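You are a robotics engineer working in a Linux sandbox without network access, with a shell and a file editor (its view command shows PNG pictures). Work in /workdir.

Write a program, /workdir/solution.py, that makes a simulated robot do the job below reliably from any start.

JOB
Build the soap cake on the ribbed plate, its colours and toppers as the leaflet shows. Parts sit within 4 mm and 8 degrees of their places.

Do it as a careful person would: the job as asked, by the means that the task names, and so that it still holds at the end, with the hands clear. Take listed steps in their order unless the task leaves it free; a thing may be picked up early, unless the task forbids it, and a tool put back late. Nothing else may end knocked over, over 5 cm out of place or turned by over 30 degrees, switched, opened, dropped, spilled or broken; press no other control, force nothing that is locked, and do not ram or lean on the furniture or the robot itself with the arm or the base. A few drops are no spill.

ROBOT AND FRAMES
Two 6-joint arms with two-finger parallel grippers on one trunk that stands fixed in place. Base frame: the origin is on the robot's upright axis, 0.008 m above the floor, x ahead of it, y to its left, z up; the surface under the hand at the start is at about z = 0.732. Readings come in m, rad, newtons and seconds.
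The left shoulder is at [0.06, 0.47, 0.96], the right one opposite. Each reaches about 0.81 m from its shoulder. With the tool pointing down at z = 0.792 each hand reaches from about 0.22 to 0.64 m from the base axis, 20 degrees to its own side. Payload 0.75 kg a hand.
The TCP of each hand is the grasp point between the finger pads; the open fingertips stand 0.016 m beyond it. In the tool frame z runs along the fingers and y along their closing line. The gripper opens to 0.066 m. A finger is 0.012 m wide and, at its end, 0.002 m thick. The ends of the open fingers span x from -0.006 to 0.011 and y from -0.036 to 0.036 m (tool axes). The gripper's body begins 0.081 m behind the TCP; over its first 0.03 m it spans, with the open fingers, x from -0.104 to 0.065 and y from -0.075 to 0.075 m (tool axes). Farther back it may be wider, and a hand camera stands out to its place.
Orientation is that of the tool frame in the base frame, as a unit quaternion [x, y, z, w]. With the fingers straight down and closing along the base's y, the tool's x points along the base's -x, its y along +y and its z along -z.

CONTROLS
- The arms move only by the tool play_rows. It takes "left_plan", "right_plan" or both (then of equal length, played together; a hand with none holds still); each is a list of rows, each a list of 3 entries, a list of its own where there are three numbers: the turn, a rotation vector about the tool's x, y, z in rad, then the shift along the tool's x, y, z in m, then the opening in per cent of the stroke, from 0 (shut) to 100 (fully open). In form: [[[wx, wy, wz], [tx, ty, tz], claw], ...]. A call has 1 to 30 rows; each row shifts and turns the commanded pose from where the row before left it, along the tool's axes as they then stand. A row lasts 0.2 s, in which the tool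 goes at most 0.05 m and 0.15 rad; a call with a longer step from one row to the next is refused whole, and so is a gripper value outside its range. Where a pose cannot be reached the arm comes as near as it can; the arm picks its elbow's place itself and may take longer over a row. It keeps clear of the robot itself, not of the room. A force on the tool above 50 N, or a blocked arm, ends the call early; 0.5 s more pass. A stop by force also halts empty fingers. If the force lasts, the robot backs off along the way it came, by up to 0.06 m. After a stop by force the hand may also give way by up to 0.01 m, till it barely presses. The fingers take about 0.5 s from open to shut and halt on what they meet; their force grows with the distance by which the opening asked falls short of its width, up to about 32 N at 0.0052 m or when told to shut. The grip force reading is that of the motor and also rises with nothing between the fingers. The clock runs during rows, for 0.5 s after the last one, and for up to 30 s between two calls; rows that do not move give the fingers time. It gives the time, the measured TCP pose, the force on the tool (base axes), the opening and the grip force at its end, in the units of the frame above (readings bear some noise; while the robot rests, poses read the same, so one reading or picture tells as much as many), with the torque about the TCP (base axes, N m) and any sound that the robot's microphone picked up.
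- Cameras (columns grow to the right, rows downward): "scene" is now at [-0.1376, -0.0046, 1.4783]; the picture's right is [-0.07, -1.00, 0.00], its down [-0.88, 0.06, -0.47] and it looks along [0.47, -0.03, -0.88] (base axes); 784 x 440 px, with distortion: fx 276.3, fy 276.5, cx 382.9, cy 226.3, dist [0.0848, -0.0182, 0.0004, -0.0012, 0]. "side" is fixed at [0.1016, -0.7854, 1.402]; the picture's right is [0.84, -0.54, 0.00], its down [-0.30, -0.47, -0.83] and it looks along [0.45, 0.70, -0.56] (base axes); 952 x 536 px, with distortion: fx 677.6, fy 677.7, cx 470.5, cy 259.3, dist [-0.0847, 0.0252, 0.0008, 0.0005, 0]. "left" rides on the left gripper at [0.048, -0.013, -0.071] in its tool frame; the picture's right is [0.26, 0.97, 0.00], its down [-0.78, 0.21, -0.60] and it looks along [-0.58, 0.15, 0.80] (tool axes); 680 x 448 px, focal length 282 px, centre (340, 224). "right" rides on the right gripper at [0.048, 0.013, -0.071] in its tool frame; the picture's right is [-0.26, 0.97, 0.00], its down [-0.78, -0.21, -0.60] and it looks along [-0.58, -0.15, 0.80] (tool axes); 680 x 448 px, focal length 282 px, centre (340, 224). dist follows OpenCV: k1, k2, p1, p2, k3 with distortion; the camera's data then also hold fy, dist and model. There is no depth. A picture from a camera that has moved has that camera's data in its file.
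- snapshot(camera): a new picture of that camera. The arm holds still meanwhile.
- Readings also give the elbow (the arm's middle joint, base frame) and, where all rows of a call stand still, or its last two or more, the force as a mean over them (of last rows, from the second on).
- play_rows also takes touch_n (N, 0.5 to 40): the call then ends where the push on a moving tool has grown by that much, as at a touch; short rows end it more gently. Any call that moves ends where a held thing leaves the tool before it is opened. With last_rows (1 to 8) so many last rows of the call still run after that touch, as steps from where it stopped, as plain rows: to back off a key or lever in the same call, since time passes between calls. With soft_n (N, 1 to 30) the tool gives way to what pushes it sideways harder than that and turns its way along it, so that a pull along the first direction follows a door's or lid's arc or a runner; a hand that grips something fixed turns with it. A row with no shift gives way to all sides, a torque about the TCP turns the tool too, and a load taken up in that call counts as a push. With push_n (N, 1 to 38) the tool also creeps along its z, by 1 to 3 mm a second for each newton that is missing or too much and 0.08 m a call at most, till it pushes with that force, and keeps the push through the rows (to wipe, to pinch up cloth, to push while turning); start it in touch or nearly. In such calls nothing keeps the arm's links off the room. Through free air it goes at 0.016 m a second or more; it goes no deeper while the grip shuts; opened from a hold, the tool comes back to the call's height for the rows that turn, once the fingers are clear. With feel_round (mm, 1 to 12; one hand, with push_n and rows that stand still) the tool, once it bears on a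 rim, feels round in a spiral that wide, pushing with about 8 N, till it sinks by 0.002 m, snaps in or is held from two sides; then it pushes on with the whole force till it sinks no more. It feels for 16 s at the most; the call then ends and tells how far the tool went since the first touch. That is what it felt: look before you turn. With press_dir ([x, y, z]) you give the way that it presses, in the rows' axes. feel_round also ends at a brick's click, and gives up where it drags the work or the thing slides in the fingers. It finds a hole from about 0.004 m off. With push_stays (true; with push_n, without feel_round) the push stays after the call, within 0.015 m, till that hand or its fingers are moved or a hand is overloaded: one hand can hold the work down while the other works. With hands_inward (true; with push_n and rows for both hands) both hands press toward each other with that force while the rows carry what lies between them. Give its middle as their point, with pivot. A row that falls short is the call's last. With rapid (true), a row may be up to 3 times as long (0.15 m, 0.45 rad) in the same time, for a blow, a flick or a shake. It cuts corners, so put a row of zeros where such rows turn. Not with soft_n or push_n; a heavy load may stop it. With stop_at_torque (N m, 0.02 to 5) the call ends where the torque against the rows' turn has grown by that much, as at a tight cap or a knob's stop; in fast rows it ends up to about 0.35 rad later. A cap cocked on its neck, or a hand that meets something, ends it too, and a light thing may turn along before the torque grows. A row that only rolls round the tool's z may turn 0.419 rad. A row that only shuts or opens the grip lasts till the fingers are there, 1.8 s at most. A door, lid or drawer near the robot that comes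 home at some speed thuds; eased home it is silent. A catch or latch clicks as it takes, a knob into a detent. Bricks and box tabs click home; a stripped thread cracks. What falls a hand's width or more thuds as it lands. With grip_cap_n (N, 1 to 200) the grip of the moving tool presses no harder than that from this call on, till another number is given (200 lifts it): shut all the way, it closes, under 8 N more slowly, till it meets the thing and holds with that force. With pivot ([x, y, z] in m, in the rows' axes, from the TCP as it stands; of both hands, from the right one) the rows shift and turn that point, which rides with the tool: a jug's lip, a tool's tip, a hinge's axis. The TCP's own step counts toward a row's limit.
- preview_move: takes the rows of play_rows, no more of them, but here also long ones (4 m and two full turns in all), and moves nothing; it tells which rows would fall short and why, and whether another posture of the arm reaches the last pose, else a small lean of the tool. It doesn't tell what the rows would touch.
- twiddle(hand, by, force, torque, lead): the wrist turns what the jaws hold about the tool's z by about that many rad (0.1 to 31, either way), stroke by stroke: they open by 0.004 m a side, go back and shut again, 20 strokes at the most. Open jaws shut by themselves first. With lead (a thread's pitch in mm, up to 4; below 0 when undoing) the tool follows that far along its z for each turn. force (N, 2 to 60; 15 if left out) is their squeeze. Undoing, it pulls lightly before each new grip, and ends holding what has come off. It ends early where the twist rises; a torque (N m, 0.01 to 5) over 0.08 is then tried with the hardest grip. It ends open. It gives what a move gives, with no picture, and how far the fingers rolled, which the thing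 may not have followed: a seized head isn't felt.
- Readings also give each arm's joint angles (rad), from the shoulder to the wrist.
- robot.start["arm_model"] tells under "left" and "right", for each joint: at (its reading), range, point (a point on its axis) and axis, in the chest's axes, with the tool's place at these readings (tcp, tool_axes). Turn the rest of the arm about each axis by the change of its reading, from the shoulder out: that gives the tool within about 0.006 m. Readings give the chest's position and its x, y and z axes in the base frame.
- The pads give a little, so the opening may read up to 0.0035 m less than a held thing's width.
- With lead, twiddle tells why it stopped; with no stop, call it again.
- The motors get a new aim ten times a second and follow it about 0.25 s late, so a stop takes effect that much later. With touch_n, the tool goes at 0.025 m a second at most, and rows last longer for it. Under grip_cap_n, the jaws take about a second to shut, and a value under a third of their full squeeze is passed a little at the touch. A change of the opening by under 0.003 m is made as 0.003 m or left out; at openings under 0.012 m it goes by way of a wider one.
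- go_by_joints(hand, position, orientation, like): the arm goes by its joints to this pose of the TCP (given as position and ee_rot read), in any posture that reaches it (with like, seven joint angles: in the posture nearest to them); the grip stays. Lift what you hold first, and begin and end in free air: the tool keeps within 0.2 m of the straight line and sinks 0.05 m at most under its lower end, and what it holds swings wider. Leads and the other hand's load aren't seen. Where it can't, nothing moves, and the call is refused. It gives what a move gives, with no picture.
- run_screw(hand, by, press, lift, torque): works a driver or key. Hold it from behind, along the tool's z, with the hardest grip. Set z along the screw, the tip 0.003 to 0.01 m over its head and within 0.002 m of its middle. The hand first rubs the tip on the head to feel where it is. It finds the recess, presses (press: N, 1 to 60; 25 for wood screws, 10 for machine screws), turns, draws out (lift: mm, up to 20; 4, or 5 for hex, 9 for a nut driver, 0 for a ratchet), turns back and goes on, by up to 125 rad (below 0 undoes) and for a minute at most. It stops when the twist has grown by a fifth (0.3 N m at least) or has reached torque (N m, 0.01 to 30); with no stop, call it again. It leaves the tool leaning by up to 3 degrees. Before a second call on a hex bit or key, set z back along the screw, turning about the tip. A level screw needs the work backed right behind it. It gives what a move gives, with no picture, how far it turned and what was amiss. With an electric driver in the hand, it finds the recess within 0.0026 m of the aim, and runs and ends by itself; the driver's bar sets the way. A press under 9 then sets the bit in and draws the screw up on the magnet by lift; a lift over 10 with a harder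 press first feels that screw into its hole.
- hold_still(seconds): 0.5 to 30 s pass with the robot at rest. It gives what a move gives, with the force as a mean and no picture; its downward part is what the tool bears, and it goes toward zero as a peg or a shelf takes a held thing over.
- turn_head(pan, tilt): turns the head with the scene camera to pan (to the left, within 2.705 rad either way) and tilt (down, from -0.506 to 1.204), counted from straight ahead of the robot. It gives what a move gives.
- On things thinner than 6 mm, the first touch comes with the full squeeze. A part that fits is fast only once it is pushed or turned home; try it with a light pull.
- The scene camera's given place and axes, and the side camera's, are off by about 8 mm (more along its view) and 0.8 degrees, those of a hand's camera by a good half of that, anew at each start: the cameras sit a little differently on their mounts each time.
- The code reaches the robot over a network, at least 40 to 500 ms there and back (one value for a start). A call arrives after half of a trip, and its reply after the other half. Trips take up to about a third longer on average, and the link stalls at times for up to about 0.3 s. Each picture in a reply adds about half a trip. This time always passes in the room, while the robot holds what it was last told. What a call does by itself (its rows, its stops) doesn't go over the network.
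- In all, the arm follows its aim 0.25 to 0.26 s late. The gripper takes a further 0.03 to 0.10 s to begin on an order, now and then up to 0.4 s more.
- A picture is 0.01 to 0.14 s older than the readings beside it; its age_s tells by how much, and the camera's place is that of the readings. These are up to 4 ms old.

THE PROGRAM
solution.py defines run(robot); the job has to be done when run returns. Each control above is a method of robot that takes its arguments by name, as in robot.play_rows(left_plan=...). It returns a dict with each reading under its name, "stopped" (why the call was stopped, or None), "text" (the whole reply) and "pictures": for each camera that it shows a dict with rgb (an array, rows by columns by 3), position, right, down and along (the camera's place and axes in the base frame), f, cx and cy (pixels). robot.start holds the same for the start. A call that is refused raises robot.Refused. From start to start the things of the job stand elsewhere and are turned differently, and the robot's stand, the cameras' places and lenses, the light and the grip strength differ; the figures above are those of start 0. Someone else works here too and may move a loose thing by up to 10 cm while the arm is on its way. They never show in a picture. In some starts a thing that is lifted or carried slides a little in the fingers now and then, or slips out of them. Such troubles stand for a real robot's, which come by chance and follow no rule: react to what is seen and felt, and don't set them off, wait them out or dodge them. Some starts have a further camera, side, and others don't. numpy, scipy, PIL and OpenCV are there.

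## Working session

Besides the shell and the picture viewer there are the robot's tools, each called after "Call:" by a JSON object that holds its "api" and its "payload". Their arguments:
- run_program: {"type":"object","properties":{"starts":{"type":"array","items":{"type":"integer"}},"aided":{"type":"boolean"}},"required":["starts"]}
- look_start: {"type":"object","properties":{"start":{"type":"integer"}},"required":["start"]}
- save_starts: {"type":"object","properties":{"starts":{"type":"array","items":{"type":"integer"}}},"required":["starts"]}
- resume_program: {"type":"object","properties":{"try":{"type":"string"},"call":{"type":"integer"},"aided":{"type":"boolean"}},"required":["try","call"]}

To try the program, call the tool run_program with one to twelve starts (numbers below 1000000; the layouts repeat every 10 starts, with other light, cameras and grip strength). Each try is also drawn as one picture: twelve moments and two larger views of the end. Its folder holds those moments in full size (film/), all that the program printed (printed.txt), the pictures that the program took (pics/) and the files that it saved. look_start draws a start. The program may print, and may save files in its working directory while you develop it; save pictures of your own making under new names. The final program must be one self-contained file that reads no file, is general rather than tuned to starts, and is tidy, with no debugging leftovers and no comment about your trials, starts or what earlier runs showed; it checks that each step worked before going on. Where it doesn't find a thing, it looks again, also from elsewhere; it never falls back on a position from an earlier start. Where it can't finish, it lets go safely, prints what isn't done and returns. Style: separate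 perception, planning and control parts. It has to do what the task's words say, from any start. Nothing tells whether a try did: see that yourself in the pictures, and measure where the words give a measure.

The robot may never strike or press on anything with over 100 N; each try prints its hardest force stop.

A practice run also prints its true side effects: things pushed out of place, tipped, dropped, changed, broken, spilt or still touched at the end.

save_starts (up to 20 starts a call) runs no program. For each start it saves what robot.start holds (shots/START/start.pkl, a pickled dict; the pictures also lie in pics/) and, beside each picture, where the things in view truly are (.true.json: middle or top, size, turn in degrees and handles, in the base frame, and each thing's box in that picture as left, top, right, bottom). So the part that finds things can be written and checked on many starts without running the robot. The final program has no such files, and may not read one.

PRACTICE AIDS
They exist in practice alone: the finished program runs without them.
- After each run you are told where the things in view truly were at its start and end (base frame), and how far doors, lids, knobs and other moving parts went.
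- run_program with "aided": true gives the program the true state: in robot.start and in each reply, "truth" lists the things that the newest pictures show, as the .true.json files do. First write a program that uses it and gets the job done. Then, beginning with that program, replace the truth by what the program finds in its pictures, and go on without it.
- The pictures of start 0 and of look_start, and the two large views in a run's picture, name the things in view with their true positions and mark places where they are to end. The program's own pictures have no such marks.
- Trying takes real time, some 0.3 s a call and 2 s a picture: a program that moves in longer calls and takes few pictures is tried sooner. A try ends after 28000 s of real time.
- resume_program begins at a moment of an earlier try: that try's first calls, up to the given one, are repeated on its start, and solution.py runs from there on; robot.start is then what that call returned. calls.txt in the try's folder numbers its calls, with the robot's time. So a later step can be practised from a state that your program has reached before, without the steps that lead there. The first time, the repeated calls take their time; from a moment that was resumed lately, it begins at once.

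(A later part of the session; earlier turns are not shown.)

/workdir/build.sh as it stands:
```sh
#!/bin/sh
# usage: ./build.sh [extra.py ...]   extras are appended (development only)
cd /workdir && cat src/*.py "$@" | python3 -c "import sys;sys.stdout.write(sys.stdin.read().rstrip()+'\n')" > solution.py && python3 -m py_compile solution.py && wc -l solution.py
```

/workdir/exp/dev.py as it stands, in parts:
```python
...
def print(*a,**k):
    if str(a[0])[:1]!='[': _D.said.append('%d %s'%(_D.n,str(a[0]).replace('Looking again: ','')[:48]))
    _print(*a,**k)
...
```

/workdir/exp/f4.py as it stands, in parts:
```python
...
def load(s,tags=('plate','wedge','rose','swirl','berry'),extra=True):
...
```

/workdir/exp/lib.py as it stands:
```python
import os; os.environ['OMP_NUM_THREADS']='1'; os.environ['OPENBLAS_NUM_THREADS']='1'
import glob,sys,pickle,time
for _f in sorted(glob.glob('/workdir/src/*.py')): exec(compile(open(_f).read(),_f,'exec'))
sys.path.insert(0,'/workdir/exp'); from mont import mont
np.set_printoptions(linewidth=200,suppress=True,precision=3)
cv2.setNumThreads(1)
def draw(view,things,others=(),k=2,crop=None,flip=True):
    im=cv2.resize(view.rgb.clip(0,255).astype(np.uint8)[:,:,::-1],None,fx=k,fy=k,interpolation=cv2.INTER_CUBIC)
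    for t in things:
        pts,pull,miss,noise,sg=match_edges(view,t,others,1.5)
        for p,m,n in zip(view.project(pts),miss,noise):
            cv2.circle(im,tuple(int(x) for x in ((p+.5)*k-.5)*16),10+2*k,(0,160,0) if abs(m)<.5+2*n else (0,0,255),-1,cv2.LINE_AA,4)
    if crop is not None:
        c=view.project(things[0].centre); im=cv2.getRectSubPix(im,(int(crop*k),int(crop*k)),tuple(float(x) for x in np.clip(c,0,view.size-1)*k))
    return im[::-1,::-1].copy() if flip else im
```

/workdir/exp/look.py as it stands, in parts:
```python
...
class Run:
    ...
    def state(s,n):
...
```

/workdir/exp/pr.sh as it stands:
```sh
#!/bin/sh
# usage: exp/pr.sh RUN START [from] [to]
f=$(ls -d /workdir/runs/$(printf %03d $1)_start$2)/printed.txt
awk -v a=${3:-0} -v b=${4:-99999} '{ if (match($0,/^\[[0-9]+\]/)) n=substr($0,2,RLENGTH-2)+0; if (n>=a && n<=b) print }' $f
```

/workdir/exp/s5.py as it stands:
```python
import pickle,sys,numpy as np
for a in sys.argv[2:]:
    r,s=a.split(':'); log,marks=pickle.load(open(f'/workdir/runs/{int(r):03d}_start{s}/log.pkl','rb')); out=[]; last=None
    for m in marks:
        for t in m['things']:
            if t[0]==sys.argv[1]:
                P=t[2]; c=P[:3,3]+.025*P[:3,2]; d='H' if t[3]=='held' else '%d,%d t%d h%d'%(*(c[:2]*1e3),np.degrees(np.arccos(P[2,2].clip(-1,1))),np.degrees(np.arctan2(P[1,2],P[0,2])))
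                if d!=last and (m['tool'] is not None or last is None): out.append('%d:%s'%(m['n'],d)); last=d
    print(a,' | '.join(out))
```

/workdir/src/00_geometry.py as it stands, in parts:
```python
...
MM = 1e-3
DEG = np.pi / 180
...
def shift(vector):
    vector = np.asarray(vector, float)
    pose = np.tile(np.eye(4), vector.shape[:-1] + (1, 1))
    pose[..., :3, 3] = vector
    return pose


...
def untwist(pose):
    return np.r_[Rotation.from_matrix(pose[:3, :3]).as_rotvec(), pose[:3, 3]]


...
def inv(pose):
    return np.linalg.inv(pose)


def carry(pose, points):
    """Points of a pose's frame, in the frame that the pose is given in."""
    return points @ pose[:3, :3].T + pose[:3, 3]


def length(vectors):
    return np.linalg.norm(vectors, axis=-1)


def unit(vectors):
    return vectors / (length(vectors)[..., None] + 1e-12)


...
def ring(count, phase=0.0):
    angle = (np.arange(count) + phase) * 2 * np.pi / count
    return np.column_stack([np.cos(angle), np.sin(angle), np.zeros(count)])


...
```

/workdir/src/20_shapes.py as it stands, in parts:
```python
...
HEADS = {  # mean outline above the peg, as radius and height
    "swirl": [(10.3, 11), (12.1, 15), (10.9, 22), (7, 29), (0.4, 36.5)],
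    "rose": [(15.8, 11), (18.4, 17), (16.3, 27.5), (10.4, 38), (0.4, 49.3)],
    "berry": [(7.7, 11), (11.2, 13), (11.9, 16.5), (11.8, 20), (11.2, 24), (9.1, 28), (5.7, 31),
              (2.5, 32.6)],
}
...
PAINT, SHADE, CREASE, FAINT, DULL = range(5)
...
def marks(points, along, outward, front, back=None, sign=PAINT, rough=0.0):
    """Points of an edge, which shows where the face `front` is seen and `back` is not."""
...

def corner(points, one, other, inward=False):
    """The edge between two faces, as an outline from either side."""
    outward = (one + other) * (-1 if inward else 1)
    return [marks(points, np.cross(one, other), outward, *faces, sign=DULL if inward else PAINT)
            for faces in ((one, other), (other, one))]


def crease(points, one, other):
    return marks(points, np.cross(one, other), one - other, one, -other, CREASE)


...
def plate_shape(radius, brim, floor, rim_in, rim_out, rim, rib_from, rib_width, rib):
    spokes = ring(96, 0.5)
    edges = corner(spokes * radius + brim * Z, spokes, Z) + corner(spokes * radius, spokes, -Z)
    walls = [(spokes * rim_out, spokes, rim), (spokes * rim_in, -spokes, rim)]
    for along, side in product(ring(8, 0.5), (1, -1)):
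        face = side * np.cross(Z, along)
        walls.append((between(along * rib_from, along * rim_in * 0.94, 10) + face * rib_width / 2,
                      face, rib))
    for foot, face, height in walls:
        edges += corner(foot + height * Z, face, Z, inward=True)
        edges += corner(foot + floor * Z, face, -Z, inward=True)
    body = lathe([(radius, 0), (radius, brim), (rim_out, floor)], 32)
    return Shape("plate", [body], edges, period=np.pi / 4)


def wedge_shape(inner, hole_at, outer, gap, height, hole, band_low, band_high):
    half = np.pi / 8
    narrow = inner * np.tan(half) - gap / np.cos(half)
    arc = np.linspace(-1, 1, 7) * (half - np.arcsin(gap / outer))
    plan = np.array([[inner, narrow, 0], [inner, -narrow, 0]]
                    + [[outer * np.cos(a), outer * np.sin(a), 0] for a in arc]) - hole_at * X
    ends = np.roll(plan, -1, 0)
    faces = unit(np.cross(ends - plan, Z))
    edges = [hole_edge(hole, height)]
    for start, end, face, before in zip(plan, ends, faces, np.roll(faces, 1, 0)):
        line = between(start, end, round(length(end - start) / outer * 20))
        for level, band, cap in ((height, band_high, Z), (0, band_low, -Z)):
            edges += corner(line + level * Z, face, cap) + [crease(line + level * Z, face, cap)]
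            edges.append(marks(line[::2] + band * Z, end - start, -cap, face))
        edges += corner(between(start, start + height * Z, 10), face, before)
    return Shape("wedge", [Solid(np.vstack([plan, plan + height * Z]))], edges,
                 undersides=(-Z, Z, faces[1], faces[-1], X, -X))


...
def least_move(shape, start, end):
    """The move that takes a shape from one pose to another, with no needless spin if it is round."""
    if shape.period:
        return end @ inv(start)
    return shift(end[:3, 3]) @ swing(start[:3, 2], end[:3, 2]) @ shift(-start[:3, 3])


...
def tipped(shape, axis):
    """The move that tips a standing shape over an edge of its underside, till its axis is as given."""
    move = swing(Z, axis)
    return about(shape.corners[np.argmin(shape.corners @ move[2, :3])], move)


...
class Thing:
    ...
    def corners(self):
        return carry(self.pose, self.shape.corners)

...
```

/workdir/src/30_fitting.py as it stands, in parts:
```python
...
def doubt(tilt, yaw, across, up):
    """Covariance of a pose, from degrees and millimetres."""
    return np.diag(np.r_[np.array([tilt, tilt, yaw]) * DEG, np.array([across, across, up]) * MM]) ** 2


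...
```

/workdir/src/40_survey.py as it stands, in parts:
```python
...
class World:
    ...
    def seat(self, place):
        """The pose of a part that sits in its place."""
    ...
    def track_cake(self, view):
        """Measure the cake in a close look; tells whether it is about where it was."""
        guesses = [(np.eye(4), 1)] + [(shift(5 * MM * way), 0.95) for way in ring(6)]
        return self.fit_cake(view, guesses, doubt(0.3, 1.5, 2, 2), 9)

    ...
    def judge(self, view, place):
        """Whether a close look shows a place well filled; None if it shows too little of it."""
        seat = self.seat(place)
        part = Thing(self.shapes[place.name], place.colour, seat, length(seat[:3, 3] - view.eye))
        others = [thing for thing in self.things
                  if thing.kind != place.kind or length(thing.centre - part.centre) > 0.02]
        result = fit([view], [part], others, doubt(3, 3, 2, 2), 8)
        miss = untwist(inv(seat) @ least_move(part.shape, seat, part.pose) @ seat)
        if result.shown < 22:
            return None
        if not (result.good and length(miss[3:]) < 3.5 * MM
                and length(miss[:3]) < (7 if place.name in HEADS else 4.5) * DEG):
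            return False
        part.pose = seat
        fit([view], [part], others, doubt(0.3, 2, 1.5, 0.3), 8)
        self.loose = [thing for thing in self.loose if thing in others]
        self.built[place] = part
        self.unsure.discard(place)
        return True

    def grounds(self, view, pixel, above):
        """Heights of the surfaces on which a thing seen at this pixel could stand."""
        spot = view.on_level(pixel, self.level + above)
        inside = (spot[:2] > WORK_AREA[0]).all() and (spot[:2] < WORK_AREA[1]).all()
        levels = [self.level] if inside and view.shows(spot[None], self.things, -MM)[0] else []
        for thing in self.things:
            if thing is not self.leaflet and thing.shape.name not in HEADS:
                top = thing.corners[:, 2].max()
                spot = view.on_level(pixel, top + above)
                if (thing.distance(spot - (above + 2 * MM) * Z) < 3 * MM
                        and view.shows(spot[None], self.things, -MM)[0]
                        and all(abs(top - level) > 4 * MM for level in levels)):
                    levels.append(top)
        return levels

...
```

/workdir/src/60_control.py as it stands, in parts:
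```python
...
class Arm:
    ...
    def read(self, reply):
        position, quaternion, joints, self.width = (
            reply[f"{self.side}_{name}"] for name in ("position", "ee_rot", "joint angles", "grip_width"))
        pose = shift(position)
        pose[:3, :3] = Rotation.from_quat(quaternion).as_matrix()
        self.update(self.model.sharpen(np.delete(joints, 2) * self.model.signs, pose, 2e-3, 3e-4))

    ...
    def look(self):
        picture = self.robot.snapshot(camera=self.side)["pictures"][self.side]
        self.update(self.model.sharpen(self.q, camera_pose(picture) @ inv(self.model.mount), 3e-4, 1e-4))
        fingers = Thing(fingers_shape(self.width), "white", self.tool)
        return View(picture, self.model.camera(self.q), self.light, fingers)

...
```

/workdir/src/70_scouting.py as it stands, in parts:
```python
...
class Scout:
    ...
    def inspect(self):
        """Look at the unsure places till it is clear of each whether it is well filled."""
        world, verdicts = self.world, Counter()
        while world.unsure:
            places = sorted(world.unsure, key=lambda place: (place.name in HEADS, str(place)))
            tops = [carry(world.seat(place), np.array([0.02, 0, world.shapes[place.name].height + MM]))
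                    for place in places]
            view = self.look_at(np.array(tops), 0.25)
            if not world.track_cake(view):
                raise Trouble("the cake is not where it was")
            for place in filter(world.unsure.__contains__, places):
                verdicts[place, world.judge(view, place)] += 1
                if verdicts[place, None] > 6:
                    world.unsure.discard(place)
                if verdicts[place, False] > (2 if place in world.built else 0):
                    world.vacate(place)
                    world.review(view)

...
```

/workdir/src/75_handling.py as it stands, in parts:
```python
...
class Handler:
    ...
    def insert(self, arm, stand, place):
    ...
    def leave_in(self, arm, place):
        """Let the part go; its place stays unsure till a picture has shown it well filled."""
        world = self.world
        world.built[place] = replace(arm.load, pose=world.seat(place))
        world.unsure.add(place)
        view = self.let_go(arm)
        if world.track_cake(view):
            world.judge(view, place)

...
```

View /workdir/view/a.png

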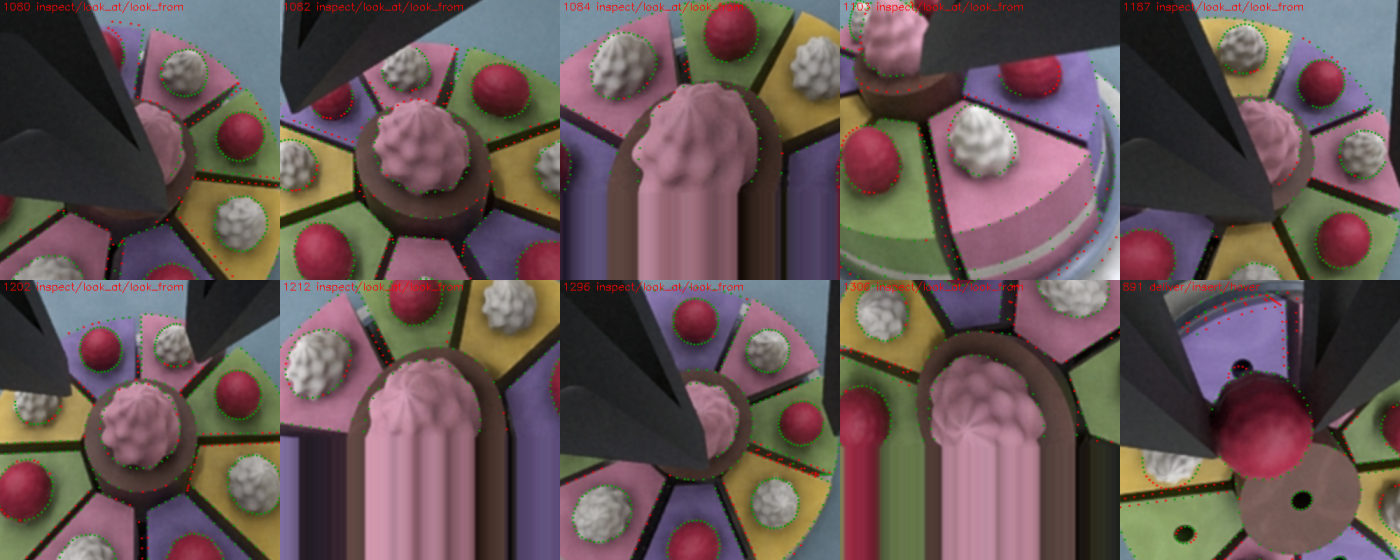

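```bash
cd /workdir && exp/pr.sh 16 3 | grep -E "JUDGE wedge [07]|calib" | cut -c1-100; exp/pr.sh 16 3 880 915 | cut -c1-120 | grep -v align; python3 exp/look.py 16:3 e 1080 891 1187 1103
```

```text
[69] calib [ 0.49  -0.096  0.743] yaw -5.1 scale 1.000 20 misfit [1.  1.1 1.6]
[69] calib [ 0.49  -0.096  0.743] yaw -5.1 scale 1.000 27 misfit [0.9 1.2 1.6]
[178]   JUDGE wedge 7 True [ 0.6 -0.7 -0.1  0.6  0.4  0.6] sup 1.00 63
[274]   JUDGE wedge 0 True [ 0.6 -0.7  0.3  0.7  0.2  0.7] sup 1.00 50
[696]   JUDGE wedge 0 True [ 0.3 -0.4  1.8  1.7  0.6 -1.6] sup 0.86 42
[701]   JUDGE wedge 0 True [-0.2 -0.8  0.8  1.6  0.3 -1.2] sup 0.80 25
[891]   JUDGE wedge 7 False [ 7.2 -4.  -2.7  5.6  3.   1.3] sup 0.59 46
[900]   JUDGE wedge 7 True [ 0.6  1.3  2.1  2.1  0.6 -1.2] sup 0.90 39
[905]   JUDGE wedge 7 True [ 0.8 -0.1 -0.7  1.8 -1.2 -0.9] sup 0.61 49
[1080]   JUDGE wedge 7 True [ 0.8  1.1 -0.5  0.7 -0.6 -1.7] sup 1.00 30
[1080]   JUDGE wedge 0 False [ 2.1 -0.6  0.4 -3.2 -1.4  8.3] sup 0.70 27
[1082]   JUDGE wedge 0 False [ 1.9  0.1  0.5 -0.4 -0.   0.8] sup 0.54 26
[1084]   JUDGE wedge 0 False [ 0.4 -2.  -1.1 -5.1 -2.4  9.2] sup 0.66 32
[1103]   JUDGE wedge 0 False [-0.4  0.  -0.6  0.1  0.3  1. ] sup 0.42 45
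[1112]   JUDGE wedge 0 True [ 1.3 -1.9 -0.2  1.4 -0.2 -0.4] sup 0.55 58
[1187]   JUDGE wedge 7 True [ 1.   1.1 -0.9  0.6 -0.6 -0.4] sup 1.00 29
[1187]   JUDGE wedge 0 False [-5.4  4.   0.8 -3.3 -2.1  5.1] sup 0.64 70
[1202]   JUDGE wedge 0 False [ 1.8  0.7  0.4 -3.5 -2.2 12.7] sup 0.74 34
[1212]   JUDGE wedge 0 False [ 0.9 -3.2 -0.7 -3.4 -1.2  9.3] sup 0.71 28
[1224]   JUDGE wedge 0 True [ 1.2 -3.  -0.1  2.3 -0.2 -0.4] sup 0.57 60
[1296]   JUDGE wedge 7 True [ 1.1  0.7 -0.6  0.7 -0.5  0.1] sup 1.00 25
[1296]   JUDGE wedge 0 False [-6.9  1.5  0.  -1.3 -1.8  2.2] sup 0.67 49
[1306]   JUDGE wedge 0 False [-0.1 -6.2 -1.8 -1.4 -1.   9.6] sup 0.63 30
[1310]   JUDGE wedge 0 True [ 1.1 -0.1 -0.   0.2 -0.3  0.1] sup 0.64 28
[886]   grip 22.5
[888]     inhand True [-0.  -2.1 -0.4  0.5 -0.  -0.4] sup 0.97 34
[888]   put True right famfull skew0 lean-50 cost10.4 q[0.3  1.04 0.94 0.96 1.38 1.13]
[891]     inhand True [-0.  -0.5 -0.2  0.2  0.1 -0.3] sup 0.94 33
[891]     cake [-0.7  0.2  0.5 -0.5 -0.6  0.9] sup 0.69 182 part [ 0.6 -1.1  0.  11.1 -3.9 64.7]
[891]   JUDGE wedge 7 False [ 7.2 -4.  -2.7  5.6  3.   1.3] sup 0.59 46
Looking again: the purple wedge in slot 7 does not seem to sit right.
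[897] survey [ 0.49  -0.098  0.744] {'rack of 5': 1, 'rose': 1, 'berry': 2, 'rack of 4': 1}
[900]   JUDGE wedge 7 True [ 0.6  1.3  2.1  2.1  0.6 -1.2] sup 0.90 39
[900]   put True right famfull skew0 lean-50 cost10.4 q[0.3  1.03 0.94 0.95 1.38 1.16]
[905]     inhand True [-0.   0.1 -0.4  0.1 -0.  -0.2] sup 0.89 31
[905]     cake [-0.6 -0.   2.4  0.4 -1.8  1. ] sup 0.67 174 part [ 0.2  0.3 -0.   6.4 -6.2 65.1]
[905]   JUDGE wedge 7 True [ 0.8 -0.1 -0.7  1.8 -1.2 -0.9] sup 0.61 49
[909]     inhand True [ 0.1 -0.4 -0.3  0.2  0.  -0.3] sup 0.83 29
[909]     cake [ 0.2  0.3  0.2 -0.2  0.7 -0.4] sup 0.71 132 part [ 0.  -0.8 -0.   0.9  0.3 18.5]
[915]     inhand True [-0.1 -0.2 -0.3 -0.2  0.1  0. ] sup 0.91 32
[915]     cake [-0.   0.  -0.2  0.1 -0.1 -0.3] sup 0.73 118 part [ 0.3 -0.3 -0.   0.7 -0.3  2.4]
```

View /workdir/view/a.png

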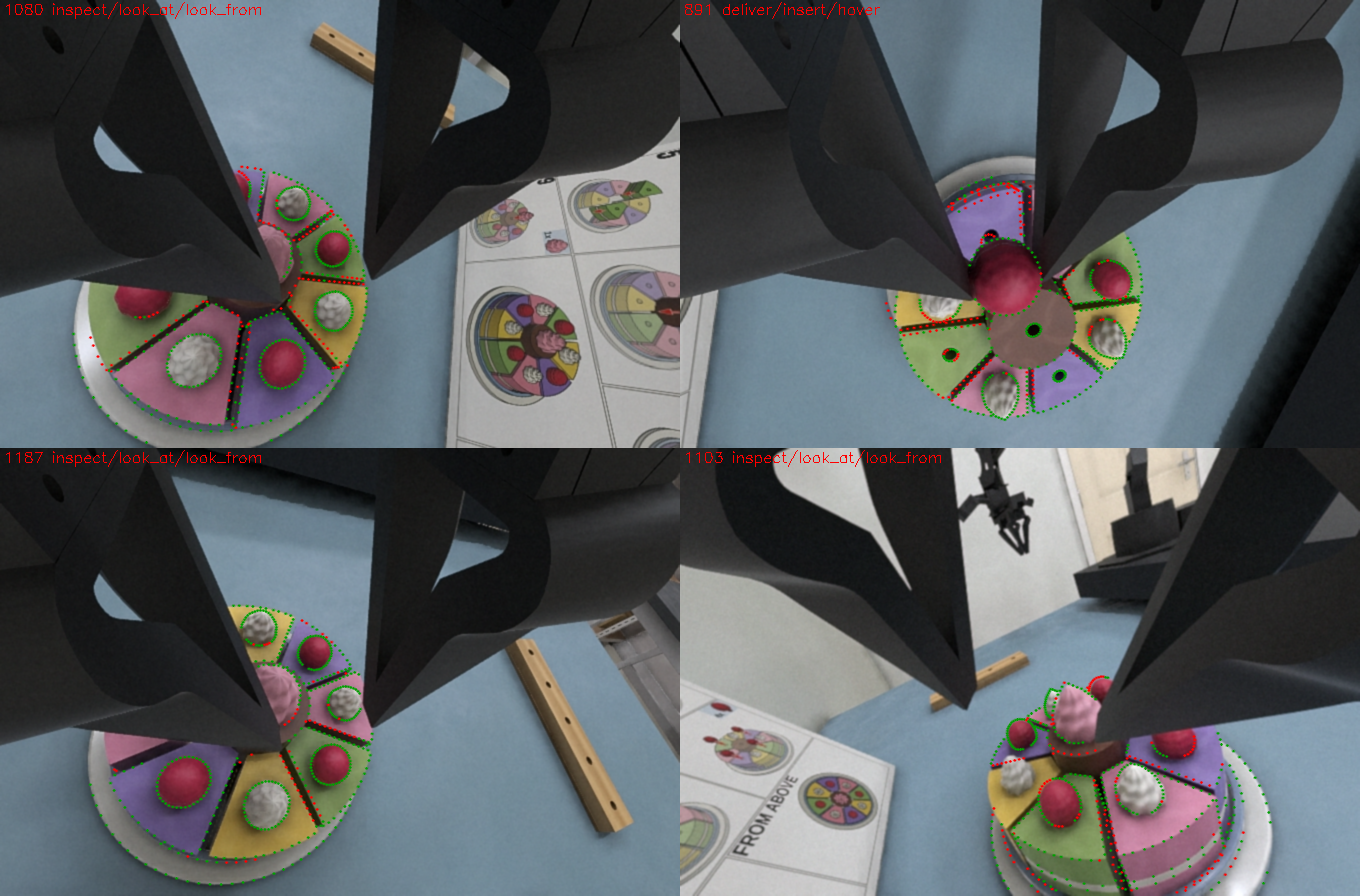

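```bash
cd /workdir && cat exp/f8.py | head -30; cat > exp/s7.py <<'EOF'
exec(open('/workdir/exp/look.py').read().split("\nif __name__")[0])
exec(os.environ.get('PRE',''))
res={}; bad=[]
_f=fit; last=[]
def fit(v,T,*a,**k): r=_f(v,T,*a,**k); last.append((r,T[0].pose)); return r
for name in sys.argv[1:]:
    R=Run(name); ns=[n for n,m in R.marks.items() if m['where'].startswith('inspect')][:8]+[n for n,m in R.marks.items() if m['where'].endswith('insert/hover') or m['where'].endswith('leave_in/let_go')][-18::2][:12]+[n for n,m in R.marks.items() if m['where'].endswith('leave_in/let_go')][-9::2]
    for n in ns:
        v,w=R.state(n); last.clear(); ok=w.track_cake(v); res.setdefault('cake',[]).append((ok,max(r.support for r,_ in last),0,0))
        for p in list(w.built):
            keep=dict(w.built); seat=w.seat(p); last.clear(); r=w.judge(v,p); w.built=keep
            if r is not None:
                f,P=last[0]; m=untwist(inv(seat)@least_move(w.shapes[p.name],seat,P)@seat); res.setdefault(p.name,[]).append((r,f.support,length(m[3:])*1e3,length(m[:3])/DEG))
                if not r: bad.append('%s:%d %s%s s%.2f n%d d%.1f a%.1f'%(name,n,p.name[0],p.slot,f.support,f.shown,*res[p.name][-1][2:]))
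for k,a in res.items():
    a=np.array(a,float); print(k,len(a),'false',int((a[:,0]==0).sum()),'sup',np.percentile(a[:,1],[2,10,50]).round(2),'mm',np.percentile(a[:,2],[50,90,98]).round(1),'deg',np.percentile(a[:,3],[50,90,98]).round(1))
print(' | '.join(bad[:int(os.environ.get('NB',0))]))
EOF
RS="16:3 16:5 16:0 16:8 14:23 14:24 14:25 14:26 14:27 14:28"
(time python3 exp/s7.py $RS) > /tmp/a.txt 2>&1 &
PRE='
_m=marks
def marks(*a,sign=PAINT,**k): return _m(*a,sign=sign,**k) if len(a)<6 else _m(*a)
_w=wedge_shape
def wedge_shape(**k):
    s=_w(**k)
    for e in s.edges: e["sign"][e["sign"]==PAINT]=DULL
    return s
' python3 exp/s7.py $RS > /tmp/b.txt 2>&1; wait; cat /tmp/a.txt /tmp/b.txt
```

```text
exec(open('/workdir/exp/lib.py').read())
def show(v,w,k=2,flip=False):
    im=cv2.resize(v.rgb.clip(0,255).astype(np.uint8)[:,:,::-1],None,fx=k,fy=k,interpolation=cv2.INTER_CUBIC)
    for t in w.things:
        if (t.centre-v.eye)@v.pose[:3,2]<.03: continue
        for o in v.outlines(t): cv2.polylines(im,[(((o+.5)*k-.5)*16).clip(-1e6,1e6).astype(np.int32)],True,(0,0,255) if tilt_of(t.pose)>.2 else (0,90,0),1,cv2.LINE_AA,4)
    return im[::-1,::-1].copy() if flip else im
if __name__=='__main__':
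  from collections import Counter
  ims=[]
  for s in(0,3,7):
    sc=[l for l in pickle.load(open(f'runs/007_start{s}/log.pkl','rb')) if l['tag']=='scene'][0]; T=sc['truth']; t0=time.time()
    v=View(sc['scene'],camera_pose(sc['scene'])); v.balance(measure_light([v],WORK_MIDDLE,.22)); w=World()
    print(w.find_cake(v)); w.rescale(stand_on(w.plate,v.eye,w.level)); w.leaflet=find_leaflet(v,w.level); w.review(v)
    print(s,w.scale,w.plate.pose[:3,3],heading(w.plate.pose[:,0])/DEG,T[0],Counter(t.shape.name for t in w.loose),time.time()-t0, tilt_of(w.leaflet.pose)/DEG)
    for t in T[1:]:
        o=min(w.loose,key=lambda o:length(o.centre-t['centre']))
        if 'wedge' in t['name']: print(((o.centre-t['centre'])*1e3).round(),round(wrap(heading(o.pose[:,0])/DEG-t['yaw'],360)),end='; ')
    ims.append(show(v,w)[120:720,260:1320])
  mont(ims,'view/a.png',2,.9)
cake 203 false 1 sup [0.69 0.75 0.86] mm [0. 0. 0.] deg [0. 0. 0.]
wedge 614 false 36 sup [0.58 0.77 0.97] mm [1.1 2.1 4.1] deg [0.8 2.  5.8]
core 113 false 0 sup [0.87 0.9  0.97] mm [1.2 2.4 2.9] deg [0.5 0.9 1.2]
swirl 411 false 17 sup [0.51 0.78 0.97] mm [0.9 1.6 2.2] deg [0.5 1.  1.3]
berry 250 false 6 sup [0.96 1.   1.  ] mm [1.1 2.2 3.6] deg [0.8 1.5 2.3]
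rose 49 false 0 sup [0.94 0.95 1.  ] mm [0.9 1.5 2.2] deg [0.4 0.6 1. ]


real	2m52.909s
user	2m49.310s
sys	0m0.315s
cake 203 false 0 sup [0.7  0.77 0.89] mm [0. 0. 0.] deg [0. 0. 0.]
wedge 611 false 17 sup [0.71 0.89 1.  ] mm [1.  2.1 3.1] deg [0.8 1.7 5.3]
core 113 false 0 sup [0.86 0.9  0.97] mm [1.3 2.4 2.9] deg [0.5 0.9 1.4]
swirl 409 false 16 sup [0.52 0.78 0.97] mm [0.9 1.7 2.1] deg [0.5 1.  1.3]
berry 250 false 2 sup [0.95 0.97 1.  ] mm [1.1 2.2 3.2] deg [0.8 1.5 2.2]
rose 49 false 0 sup [0.94 0.95 1.  ] mm [1.  1.4 2. ] deg [0.4 0.7 0.9]
```

```bash
cd /workdir && python3 - <<'EOF'
import sys; sys.path.insert(0,'/workdir/exp'); from ed import *
sub('20','''def corner(points, one, other, inward=False):
    """The edge between two faces, as an outline from either side."""
    outward = (one + other) * (-1 if inward else 1)
    return [marks(points, np.cross(one, other), outward, *faces, sign=DULL if inward else PAINT)
''','''def corner(points, one, other, sign=PAINT, inward=False):
    """The edge between two faces, as an outline from either side."""
    outward = (one + other) * (-1 if inward else 1)
    return [marks(points, np.cross(one, other), outward, *faces, sign=sign)
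''','face, Z, inward=True','face, Z, DULL, inward=True','face, -Z, inward=True','face, -Z, DULL, inward=True',
'corner(line + level * Z, face, cap) + [crease(line + level * Z, face, cap)]','''corner(line + level * Z, face, cap, DULL)
            edges.append(crease(line + level * Z, face, cap))''','height * Z, 10), face, before)','height * Z, 10), face, before, DULL)')
EOF
./build.sh exp/dev.py; NB=40 python3 exp/s7.py 16:3 16:5 16:0 16:8 14:23 > /tmp/a.txt 2>&1 & NB=40 python3 exp/s7.py 14:24 14:25 14:26 14:27 14:28 > /tmp/b.txt 2>&1; wait; tail -qn1 /tmp/a.txt /tmp/b.txt
```

```text
2725 solution.py
16:3:1094 w3 s0.73 n44 d10.3 a9.2 | 16:3:846 w5 s1.00 n37 d3.8 a2.0 | 16:3:869 s0 s0.37 n27 d1.7 a0.2 | 16:3:869 s0 s0.37 n27 d1.7 a0.2 | 16:5:877 w5 s0.84 n32 d1.6 a5.0 | 16:5:879 w1 s1.00 n25 d1.7 a5.6 | 16:5:883 w7 s0.87 n39 d3.7 a3.5 | 16:5:751 w2 s0.92 n24 d2.3 a9.2 | 16:5:764 w5 s0.96 n26 d3.2 a7.7 | 16:8:908 s0 s0.55 n33 d0.7 a0.2 | 16:8:1031 s0 s0.53 n32 d0.8 a0.3 | 14:23:583 w0 s0.56 n27 d0.8 a5.6 | 14:23:564 s0 s0.45 n29 d1.4 a0.1
14:24:958 w5 s0.64 n56 d5.9 a8.4 | 14:24:958 b1 s1.00 n40 d3.8 a2.4 | 14:24:961 w3 s1.00 n24 d3.7 a2.2 | 14:24:596 s0 s0.48 n29 d1.5 a0.7 | 14:24:596 s0 s0.48 n29 d1.5 a0.7 | 14:25:729 w0 s0.63 n54 d8.3 a1.6 | 14:25:746 w7 s0.93 n29 d4.8 a12.7 | 14:25:723 b5 s0.97 n37 d3.6 a0.2 | 14:26:1222 s0 s0.52 n25 d0.8 a0.3 | 14:26:1227 s0 s0.75 n24 d3.7 a0.2 | 14:26:719 s0 s0.54 n28 d0.6 a0.3 | 14:26:828 s0 s0.49 n37 d1.1 a0.3 | 14:27:821 w3 s0.76 n42 d4.8 a6.1 | 14:27:821 s0 s0.93 n40 d4.1 a0.6 | 14:27:834 s0 s0.97 n40 d3.7 a0.4 | 14:27:839 s0 s0.97 n40 d3.6 a0.5 | 14:27:841 w0 s0.67 n45 d7.4 a4.1 | 14:27:841 s0 s0.95 n40 d3.7 a0.7 | 14:28:700 w2 s0.78 n49 d3.6 a2.7 | 14:28:700 w7 s0.70 n23 d2.4 a8.3 | 14:28:561 s0 s0.44 n32 d0.3 a0.1 | 14:28:620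 s0 s0.47 n34 d0.4 a0.2
```

```bash
cd /workdir && cat > exp/s8.py <<'EOF'
exec(open('/workdir/exp/look.py').read().split("\nif __name__")[0])
out=[]; rng=np.random.default_rng(0)
for name in sys.argv[2:]:
    R=Run(name); ns=[n for n,m in R.marks.items() if m['where'].startswith('inspect')][:8]+[n for n,m in R.marks.items() if m['where'].endswith('leave_in/let_go')]
    seen=set()
    for n in ns:
        v,w=R.state(n); w.track_cake(v); insp=R.marks[n]['where'].startswith('inspect')
        for p in list(w.built)[0 if insp else -1:]:
            sh=w.shapes[p.name]
            for mode in ('ok','off'):
                seat=w.seat(p)
                if mode=='off':
                    if p.name in HEADS: d=shift(ring(12)[rng.integers(12)]*.004+.011*Z)
                    else: d=tipped(sh,unit(Z+np.tan(7.5*DEG)*[Y,-Y,-X][rng.integers(3)]))
                    seat=seat@inv(d)
                row=[insp,p.name in HEADS,mode=='ok']
                for pr in (doubt(3,3,2,2),doubt(.5,3,2,1),doubt(1.5,3,2,1.5)):
                    part=Thing(sh,p.colour,seat,length(seat[:3,3]-v.eye)); others=[t for t in w.things if t is not w.built[p]]
                    f=fit([v],[part],others,pr,8); m=untwist(inv(seat)@least_move(sh,seat,part.pose)@seat)
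                    top=carry(inv(seat)@least_move(sh,seat,part.pose)@seat,sh.corners[sh.corners[:,2]>sh.height*.4])-sh.corners[sh.corners[:,2]>sh.height*.4]
                    row+=[f.shown,f.support,length(m[3:])*1e3,length(m[:3])/DEG,length(top.mean(0))*1e3]
                out.append(row)
np.save(sys.argv[1],np.array(out,float))
EOF
python3 exp/s8.py /tmp/ja 16:3 16:5 16:0 16:8 14:23 & python3 exp/s8.py /tmp/jb 14:24 14:25 14:26 14:27 14:28; wait
cat > /tmp/j.py <<'EOF'
import numpy as np
A=np.vstack([np.load('/tmp/ja.npy'),np.load('/tmp/jb.npy')]); A=A[A[:,3]>=22]
def rep(name,ok):
    print('%-28s'%name,end='')
    for top in(0,1):
        for insp in(0,1):
            k=(A[:,0]==insp)&(A[:,1]==top); print(' %s%s FN %3d FP %3d /%d'%('WT'[top],'li'[insp],(k&(A[:,2]==1)&~ok).sum(),(k&(A[:,2]==0)&ok).sum(),(k&(A[:,2]==1)).sum()),end=';')
    print()
T=A[:,1]==1
rep('now',(A[:,4]>.55)&(A[:,5]<3.5)&(A[:,6]<np.where(T,7,4.5)))
for i,nm in((3,'loose'),(8,'tight'),(13,'mid')):
    for d in(3,3.5,4,4.5): rep(f'{nm} top<{d}',(A[:,i+1]>.55)&(A[:,i+4]<d)&(A[:,i+3]<7))
EOF
python3 /tmp/j.py
```

```text
now                          Wl FN   0 FP   0 /90; Wi FN  12 FP  24 /217; Tl FN   1 FP   0 /89; Ti FN   7 FP   2 /338;
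loose top<3                  Wl FN   0 FP   0 /90; Wi FN  14 FP  18 /217; Tl FN   1 FP   0 /89; Ti FN   8 FP   2 /338;
loose top<3.5                Wl FN   0 FP   0 /90; Wi FN  10 FP  23 /217; Tl FN   1 FP   0 /89; Ti FN   4 FP   2 /338;
loose top<4                  Wl FN   0 FP   1 /90; Wi FN   8 FP  27 /217; Tl FN   1 FP   0 /89; Ti FN   2 FP   2 /338;
loose top<4.5                Wl FN   0 FP   1 /90; Wi FN   6 FP  32 /217; Tl FN   1 FP   1 /89; Ti FN   1 FP   3 /338;
tight top<3                  Wl FN   0 FP   0 /90; Wi FN   4 FP  31 /217; Tl FN   1 FP   0 /89; Ti FN   5 FP   3 /338;
tight top<3.5                Wl FN   0 FP   1 /90; Wi FN   1 FP  44 /217; Tl FN   1 FP   1 /89; Ti FN   4 FP   4 /338;
tight top<4                  Wl FN   0 FP   1 /90; Wi FN   1 FP  52 /217; Tl FN   1 FP   1 /89; Ti FN   2 FP   5 /338;
tight top<4.5                Wl FN   0 FP   3 /90; Wi FN   1 FP  64 /217; Tl FN   1 FP   1 /89; Ti FN   1 FP   6 /338;
mid top<3                    Wl FN   0 FP   0 /90; Wi FN   7 FP  23 /217; Tl FN   1 FP   0 /89; Ti FN   5 FP   3 /338;
mid top<3.5                  Wl FN   0 FP   0 /90; Wi FN   4 FP  27 /217; Tl FN   1 FP   1 /89; Ti FN   4 FP   4 /338;
mid top<4                    Wl FN   0 FP   0 /90; Wi FN   4 FP  32 /217; Tl FN   1 FP   1 /89; Ti FN   2 FP   5 /338;
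mid top<4.5                  Wl FN   0 FP   1 /90; Wi FN   2 FP  41 /217; Tl FN   1 FP   1 /89; Ti FN   1 FP   6 /338;
```

```bash
cd /workdir && python3 - <<'EOF'
import sys; sys.path.insert(0,'/workdir/exp'); from ed import *
cut('40','        result = fit([view], [part], others, doubt(3, 3, 2, 2), 8)','        part.pose = seat\n','''        result = fit([view], [part], others, doubt(1.5, 3, 2, 1.5), 8)
        top = seat @ shift(part.shape.height * Z)
        miss = untwist(inv(top) @ least_move(part.shape, seat, part.pose) @ top)
        if result.shown < 22:
            return None
        if not (result.good and length(miss[3:]) < 4 * MM and length(miss[:3]) < 7 * DEG):
            return False
''')
sub('75','replace(arm.load, pose=world.seat(place))','replace(arm.load, pose=world.seat(place), seen_from=np.inf)')
sub('70','''                if verdicts[place, False] > (2 if place in world.built else 0):
''','''                if verdicts[place, False] > world.credit(place):
''')
sub('40','''    def grounds(self''','''    def credit(self, place):
        """How many looks may speak against a place before it no longer counts as filled."""
        if place not in self.built:
            return 0
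        return 2 if np.isinf(self.built[place].seen_from) else 5

    def grounds(self''')
EOF
exp/pr.sh 16 0 1860 1990 | grep -v -E "align|^ *$" | cut -c1-150 | head -60; python3 exp/s5.py rose 16:0 | tail -30 | cut -c1-200
```

```text
[1860]     inhand True [ 0.  -0.   0.   0.   0.  -0.2] sup 0.96 44
[1860]     cake [ 0.1 -0.1 -0.8 -0.2  0.1  0.5] sup 0.84 72 part [-0.   0.2 -0.   0.1  0.7 16.7]
[1864]     inhand True [ 0.5  0.1 -0.6 -0.1 -0.1  0.2] sup 0.93 26
[1864]     cake [ 0.1  0.  -0.  -0.1  0.1  0. ] sup 0.85 75 part [-0.7 -0.1 -0.   0.4 -0.2  4.6]
[1867]   JUDGE berry 1 True [-1.5  0.3 -0.  -0.4 -0.8  0.1] sup 1.00 37
[1867] TAKE None ('pink', 'rose') [0.402 0.066 0.756] tilt 0
[1867]   plan left fam0.1 short skew0 lean56 cost74.0 q[-1.22  1.06  1.17  1.01  1.32 -2.24]
[1882]   grip 32.5
[1884]     inhand True [ 0.   1.4 -1.1  0.2  0.2 -0.9] sup 0.80 45
[1884]   put False left fam0.1 short skew0 lean56 cost49.9 q[-0.67  1.13  0.9  -0.44  1.72 -0.62]
[1887]     inhand True [-0.1  1.  -0.4  0.2  0.2 -0.5] sup 0.81 46
[1895] SETDOWN r100>None
[1895] TAKE the pink rose in the middle ('pink', 'rose') [0.373 0.122 0.748] tilt 119
[1895]   plan left famfull skew0 lean80 cost12.4 q[-0.64  1.04  1.04 -0.45  1.56 -0.56]
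[1902]   plan left famfull skew0 lean120 cost30.8 q[-0.97  0.84  1.31  0.35  1.19  0.96]
Looking again: the rose is not where it was seen.
[1912] survey [ 0.507 -0.062  0.731] {'rack of 4': 1, 'rack of 5': 1, 'rose': 1}
[1912] TAKE the pink rose in the middle ('pink', 'rose') [0.487 0.124 0.756] tilt 0
[1912]   plan left famfull skew0 lean30 cost0.5 q[-0.83  0.77  1.53  0.74  0.58 -1.43]
[1918]   plan left famfull skew0 lean-50 cost12.4 q[-0.89  1.07  1.02  0.86  1.14 -2.2 ]
[1921]   plan left famfull skew0 lean-80 cost12.3 q[-0.47  0.95  1.2  -0.78  0.72  1.48]
[1924]   plan left famfull skew0 lean50 cost3.8 q[-0.48  0.93  1.28 -0.84  0.42 -2.36]
Looking again: the rose seems to lie differently at each look.
[1932] survey [ 0.507 -0.062  0.731] {'rack of 4': 1, 'rack of 5': 1, 'rose': 1}
[1932] TAKE the pink rose in the middle ('pink', 'rose') [0.652 0.122 0.756] tilt 0
[1932]   plan left famfull skew0 lean30 cost0.6 q[-0.53  1.15  0.74 -0.01  0.71  0.01]
[1937]   plan None
[1943] TAKE the pink rose in the middle ('pink', 'rose') [0.693 0.122 0.747] tilt 119
[1943]   plan None
[1943]   plan None
[1943] SHOVE ('pink', 'rose') [0.693 0.122 0.747] ('left', array([-0.47,  1.18,  0.79, -0.08,  0.28,  0.09]), array([-0.028, -0.011,  0.   ]))
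Looking again: the rose could not be brought to its place as things lay.
[1954] survey [ 0.507 -0.062  0.731] {'rack of 4': 1, 'rack of 5': 1, 'rose': 1}
[1954] TAKE the pink rose in the middle ('pink', 'rose') [0.691 0.118 0.747] tilt 116
[1954]   plan None
[1960] TAKE the pink rose in the middle ('pink', 'rose') [0.685 0.118 0.748] tilt 117
[1960]   plan None
[1960]   plan None
[1960] SHOVE ('pink', 'rose') [0.685 0.118 0.748] ('left', array([-0.49,  1.17,  0.73, -0.03,  0.52, -1.53]), array([-0.016, -0.016,  0.   ]))
Looking again: the rose could not be brought to its place as things lay.
[1972] survey [ 0.507 -0.062  0.731] {'rack of 4': 1, 'rack of 5': 1, 'rose': 1}
[1972] TAKE the pink rose in the middle ('pink', 'rose') [0.683 0.115 0.747] tilt 116
[1972]   plan None
[1980] TAKE the pink rose in the middle ('pink', 'rose') [0.672 0.111 0.753] tilt 40
[1980]   plan None
[1980]   plan None
[1980] SHOVE ('pink', 'rose') [0.672 0.111 0.753] ('left', array([-0.51,  1.16,  0.75, -0.03,  0.52, -1.54]), array([-0.02 , -0.008,  0.   ]))
Looking again: the rose could not be brought to its place as things lay.
16:0 68:227,178 t0 h121 | 71:405,67 t0 h175 | 73:227,178 t0 h121 | 73:405,67 t0 h175 | 75:227,178 t0 h121 | 75:405,67 t0 h175 | 77:227,178 t0 h121 | 77:405,67 t0 h175 | 79:227,178 t0 h121 | 79:405,67 
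```

```bash
cd /workdir && cat exp/s5.py; ls runs | tr '\n' ' '; cat > exp/s5.py <<'EOF'
import pickle,sys,glob,numpy as np
for a in sys.argv[2:]:
    r,s=a.split(':'); log,marks=pickle.load(open(f'/workdir/runs/{int(r):03d}_start{s}/log.pkl','rb')); seen=[]; out=[]
    for m in marks:
        for t in m['things']:
            if t[0]==sys.argv[1] and t[3]=='loose':
                c=t[2]@[0,0,.025,1]; k=np.r_[c[:2],t[2][:3,2]*.02]
                if not any(abs(k-x).max()<.003 for x in seen[-3:]):
                    seen.append(k); clock=next(l[2]['clock'] for l in log[m['n']::-1] if 'clock' in l[2])
                    out.append('%d%s %ds:%d,%d t%d h%d'%(m['n'],log[m['n']][1]['camera'][0],clock,*c[:2]*1e3,np.degrees(np.arccos(min(1,t[2][2,2]))),np.degrees(np.arctan2(t[2][1,2],t[2][0,2]))))
    print(a,' | '.join(out[:26]))
EOF
python3 exp/s5.py rose 16:0 16:3 14:21 14:26 15:9 12:16 14:24
```

```text
import pickle,sys,numpy as np
for a in sys.argv[2:]:
    r,s=a.split(':'); log,marks=pickle.load(open(f'/workdir/runs/{int(r):03d}_start{s}/log.pkl','rb')); out=[]; last=None
    for m in marks:
        for t in m['things']:
            if t[0]==sys.argv[1]:
                P=t[2]; c=P[:3,3]+.025*P[:3,2]; d='H' if t[3]=='held' else '%d,%d t%d h%d'%(*(c[:2]*1e3),np.degrees(np.arccos(P[2,2].clip(-1,1))),np.degrees(np.arctan2(P[1,2],P[0,2])))
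                if d!=last and (m['tool'] is not None or last is None): out.append('%d:%s'%(m['n'],d)); last=d
    print(a,' | '.join(out))
003_start6 004_start0 005_start0 006_start0 007_start0 007_start3 007_start7 008_start0 009_start1 009_start2 009_start4 009_start5 009_start6 009_start8 009_start9 010_start3 011_start2 011_start4 012_start10 012_start12 012_start14 012_start16 012_start17 012_start19 013_start0 013_start2 013_start9 014_start21 014_start22 014_start23 014_start24 014_start25 014_start26 014_start27 014_start28 015_start18 015_start3 015_start9 016_start0 016_start3 016_start5 016_start8 16:0 68s 280s:227,178 t0 h121 | 68s 280s:405,67 t0 h175 | 111s 401s:215,154 t46 h178 | 168l 676s:217,152 t41 h39 | 168l 676s:223,181 t0 h-54 | 171l 690s:402,65 t0 h-110 | 230l 963s:192,147 t48 h-26 | 234r 983s:217,152 t41 h39 | 234r 983s:223,181 t0 h-54 | 236r 990s:402,65 t0 h-110 | 236r 990s:192,147 t48 h-26 | 238r 997s:217,152 t41 h39 | 238r 997s:223,181 t0 h-54 | 242s 1012s:402,65 t0 h-110 | 242s 1012s:192,147 t48 h-26 | 245r 1026s:217,152 t41 h39 | 245r 1026s:223,181 t0 h-54 | 249s 1041s:402,65 t0 h-110 | 249s 1041s:192,147 t48 h-26 | 251r 1050s:217,152 t41 h39 | 251r 1050s:223,181 t0 h-54 | 255l 1069s:402,65 t0 h-110 | 255l 1069s:192,147 t48 h-26 | 260r 1094s:217,152 t41 h39 | 260r 1094s:223,181 t0 h-54 | 264l 1114s:402,65 t0 h-110
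16:3 69s 280s:611,222 t0 h-164 | 1011l 2935s:553,115 t121 h-157 | 1040l 3023s:342,-40 t49 h23
14:21 71s 268s:424,422 t0 h-124 | 545l 1315s:429,415 t42 h-58 | 633l 1515s:425,424 t119 h103 | 744l 1769s:410,156 t118 h-24 | 746l 1773s:417,153 t119 h-24 | 759l 1833s:510,111 t0 h-173 | 765s 1854s:544,94 t0 h178 | 768l 1871s:547,96 t40 h126 | 773r 1894s:554,91 t119 h-25 | 775r 1899s:549,88 t49 h-99 | 790s 1962s:557,98 t117 h-30 | 793r 1979s:554,96 t111 h-38 | 808s 2038s:570,89 t0 h173 | 811l 2055s:572,94 t41 h115 | 816r 2079s:574,86 t121 h-85 | 840s 2181s:581,95 t113 h-91 | 862s 2277s:588,85 t0 h-142 | 865l 2294s:566,87 t120 h-174 | 893s 2418s:573,94 t113 h-172
14:26 67s 244s:708,585 t0 h-116 | 535l 1245s:710,588 t39 h-149 | 1041l 2614s:715,593 t123 h93 | 1061s 2687s:700,605 t121 h92 | 1066l 2712s:704,607 t117 h94 | 1080s 2760s:684,610 t117 h84 | 1095s 2825s:669,593 t114 h81 | 1098l 2843s:669,592 t118 h106 | 1182l 3047s:450,332 t51 h-89
15:9 75s 320s:492,423 t0 h-154 | 569l 1914s:473,506 t119 h-8 | 572l 1920s:483,504 t120 h-8 | 575l 1934s:485,503 t49 h-15 | 578l 1948s:532,496 t118 h-8 | 583s 1966s:559,492 t0 h-149 | 586l 1980s:580,490 t43 h142 | 588l 1988s:594,489 t47 h139 | 593l 2015s:641,476 t114 h-136
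12:16 
14:24 69s 267s:761,255 t0 h164 | 83l 331s:766,251 t0 h-150 | 744l 1909s:396,65 t45 h141 | 744l 1909s:381,96 t44 h-45 | 749l 1927s:395,67 t39 h125 | 754r 1951s:401,62 t121 h-32 | 771s 2030s:378,31 t0 h179 | 774r 2047s:380,32 t40 h-162 | 779l 2071s:385,30 t118 h-22 | 798s 2161s:377,15 t117 h-8 | 836s 2296s:349,14 t0 h156 | 839r 2313s:353,13 t119 h-78 | 913r 2520s:440,-261 t40 h112
```

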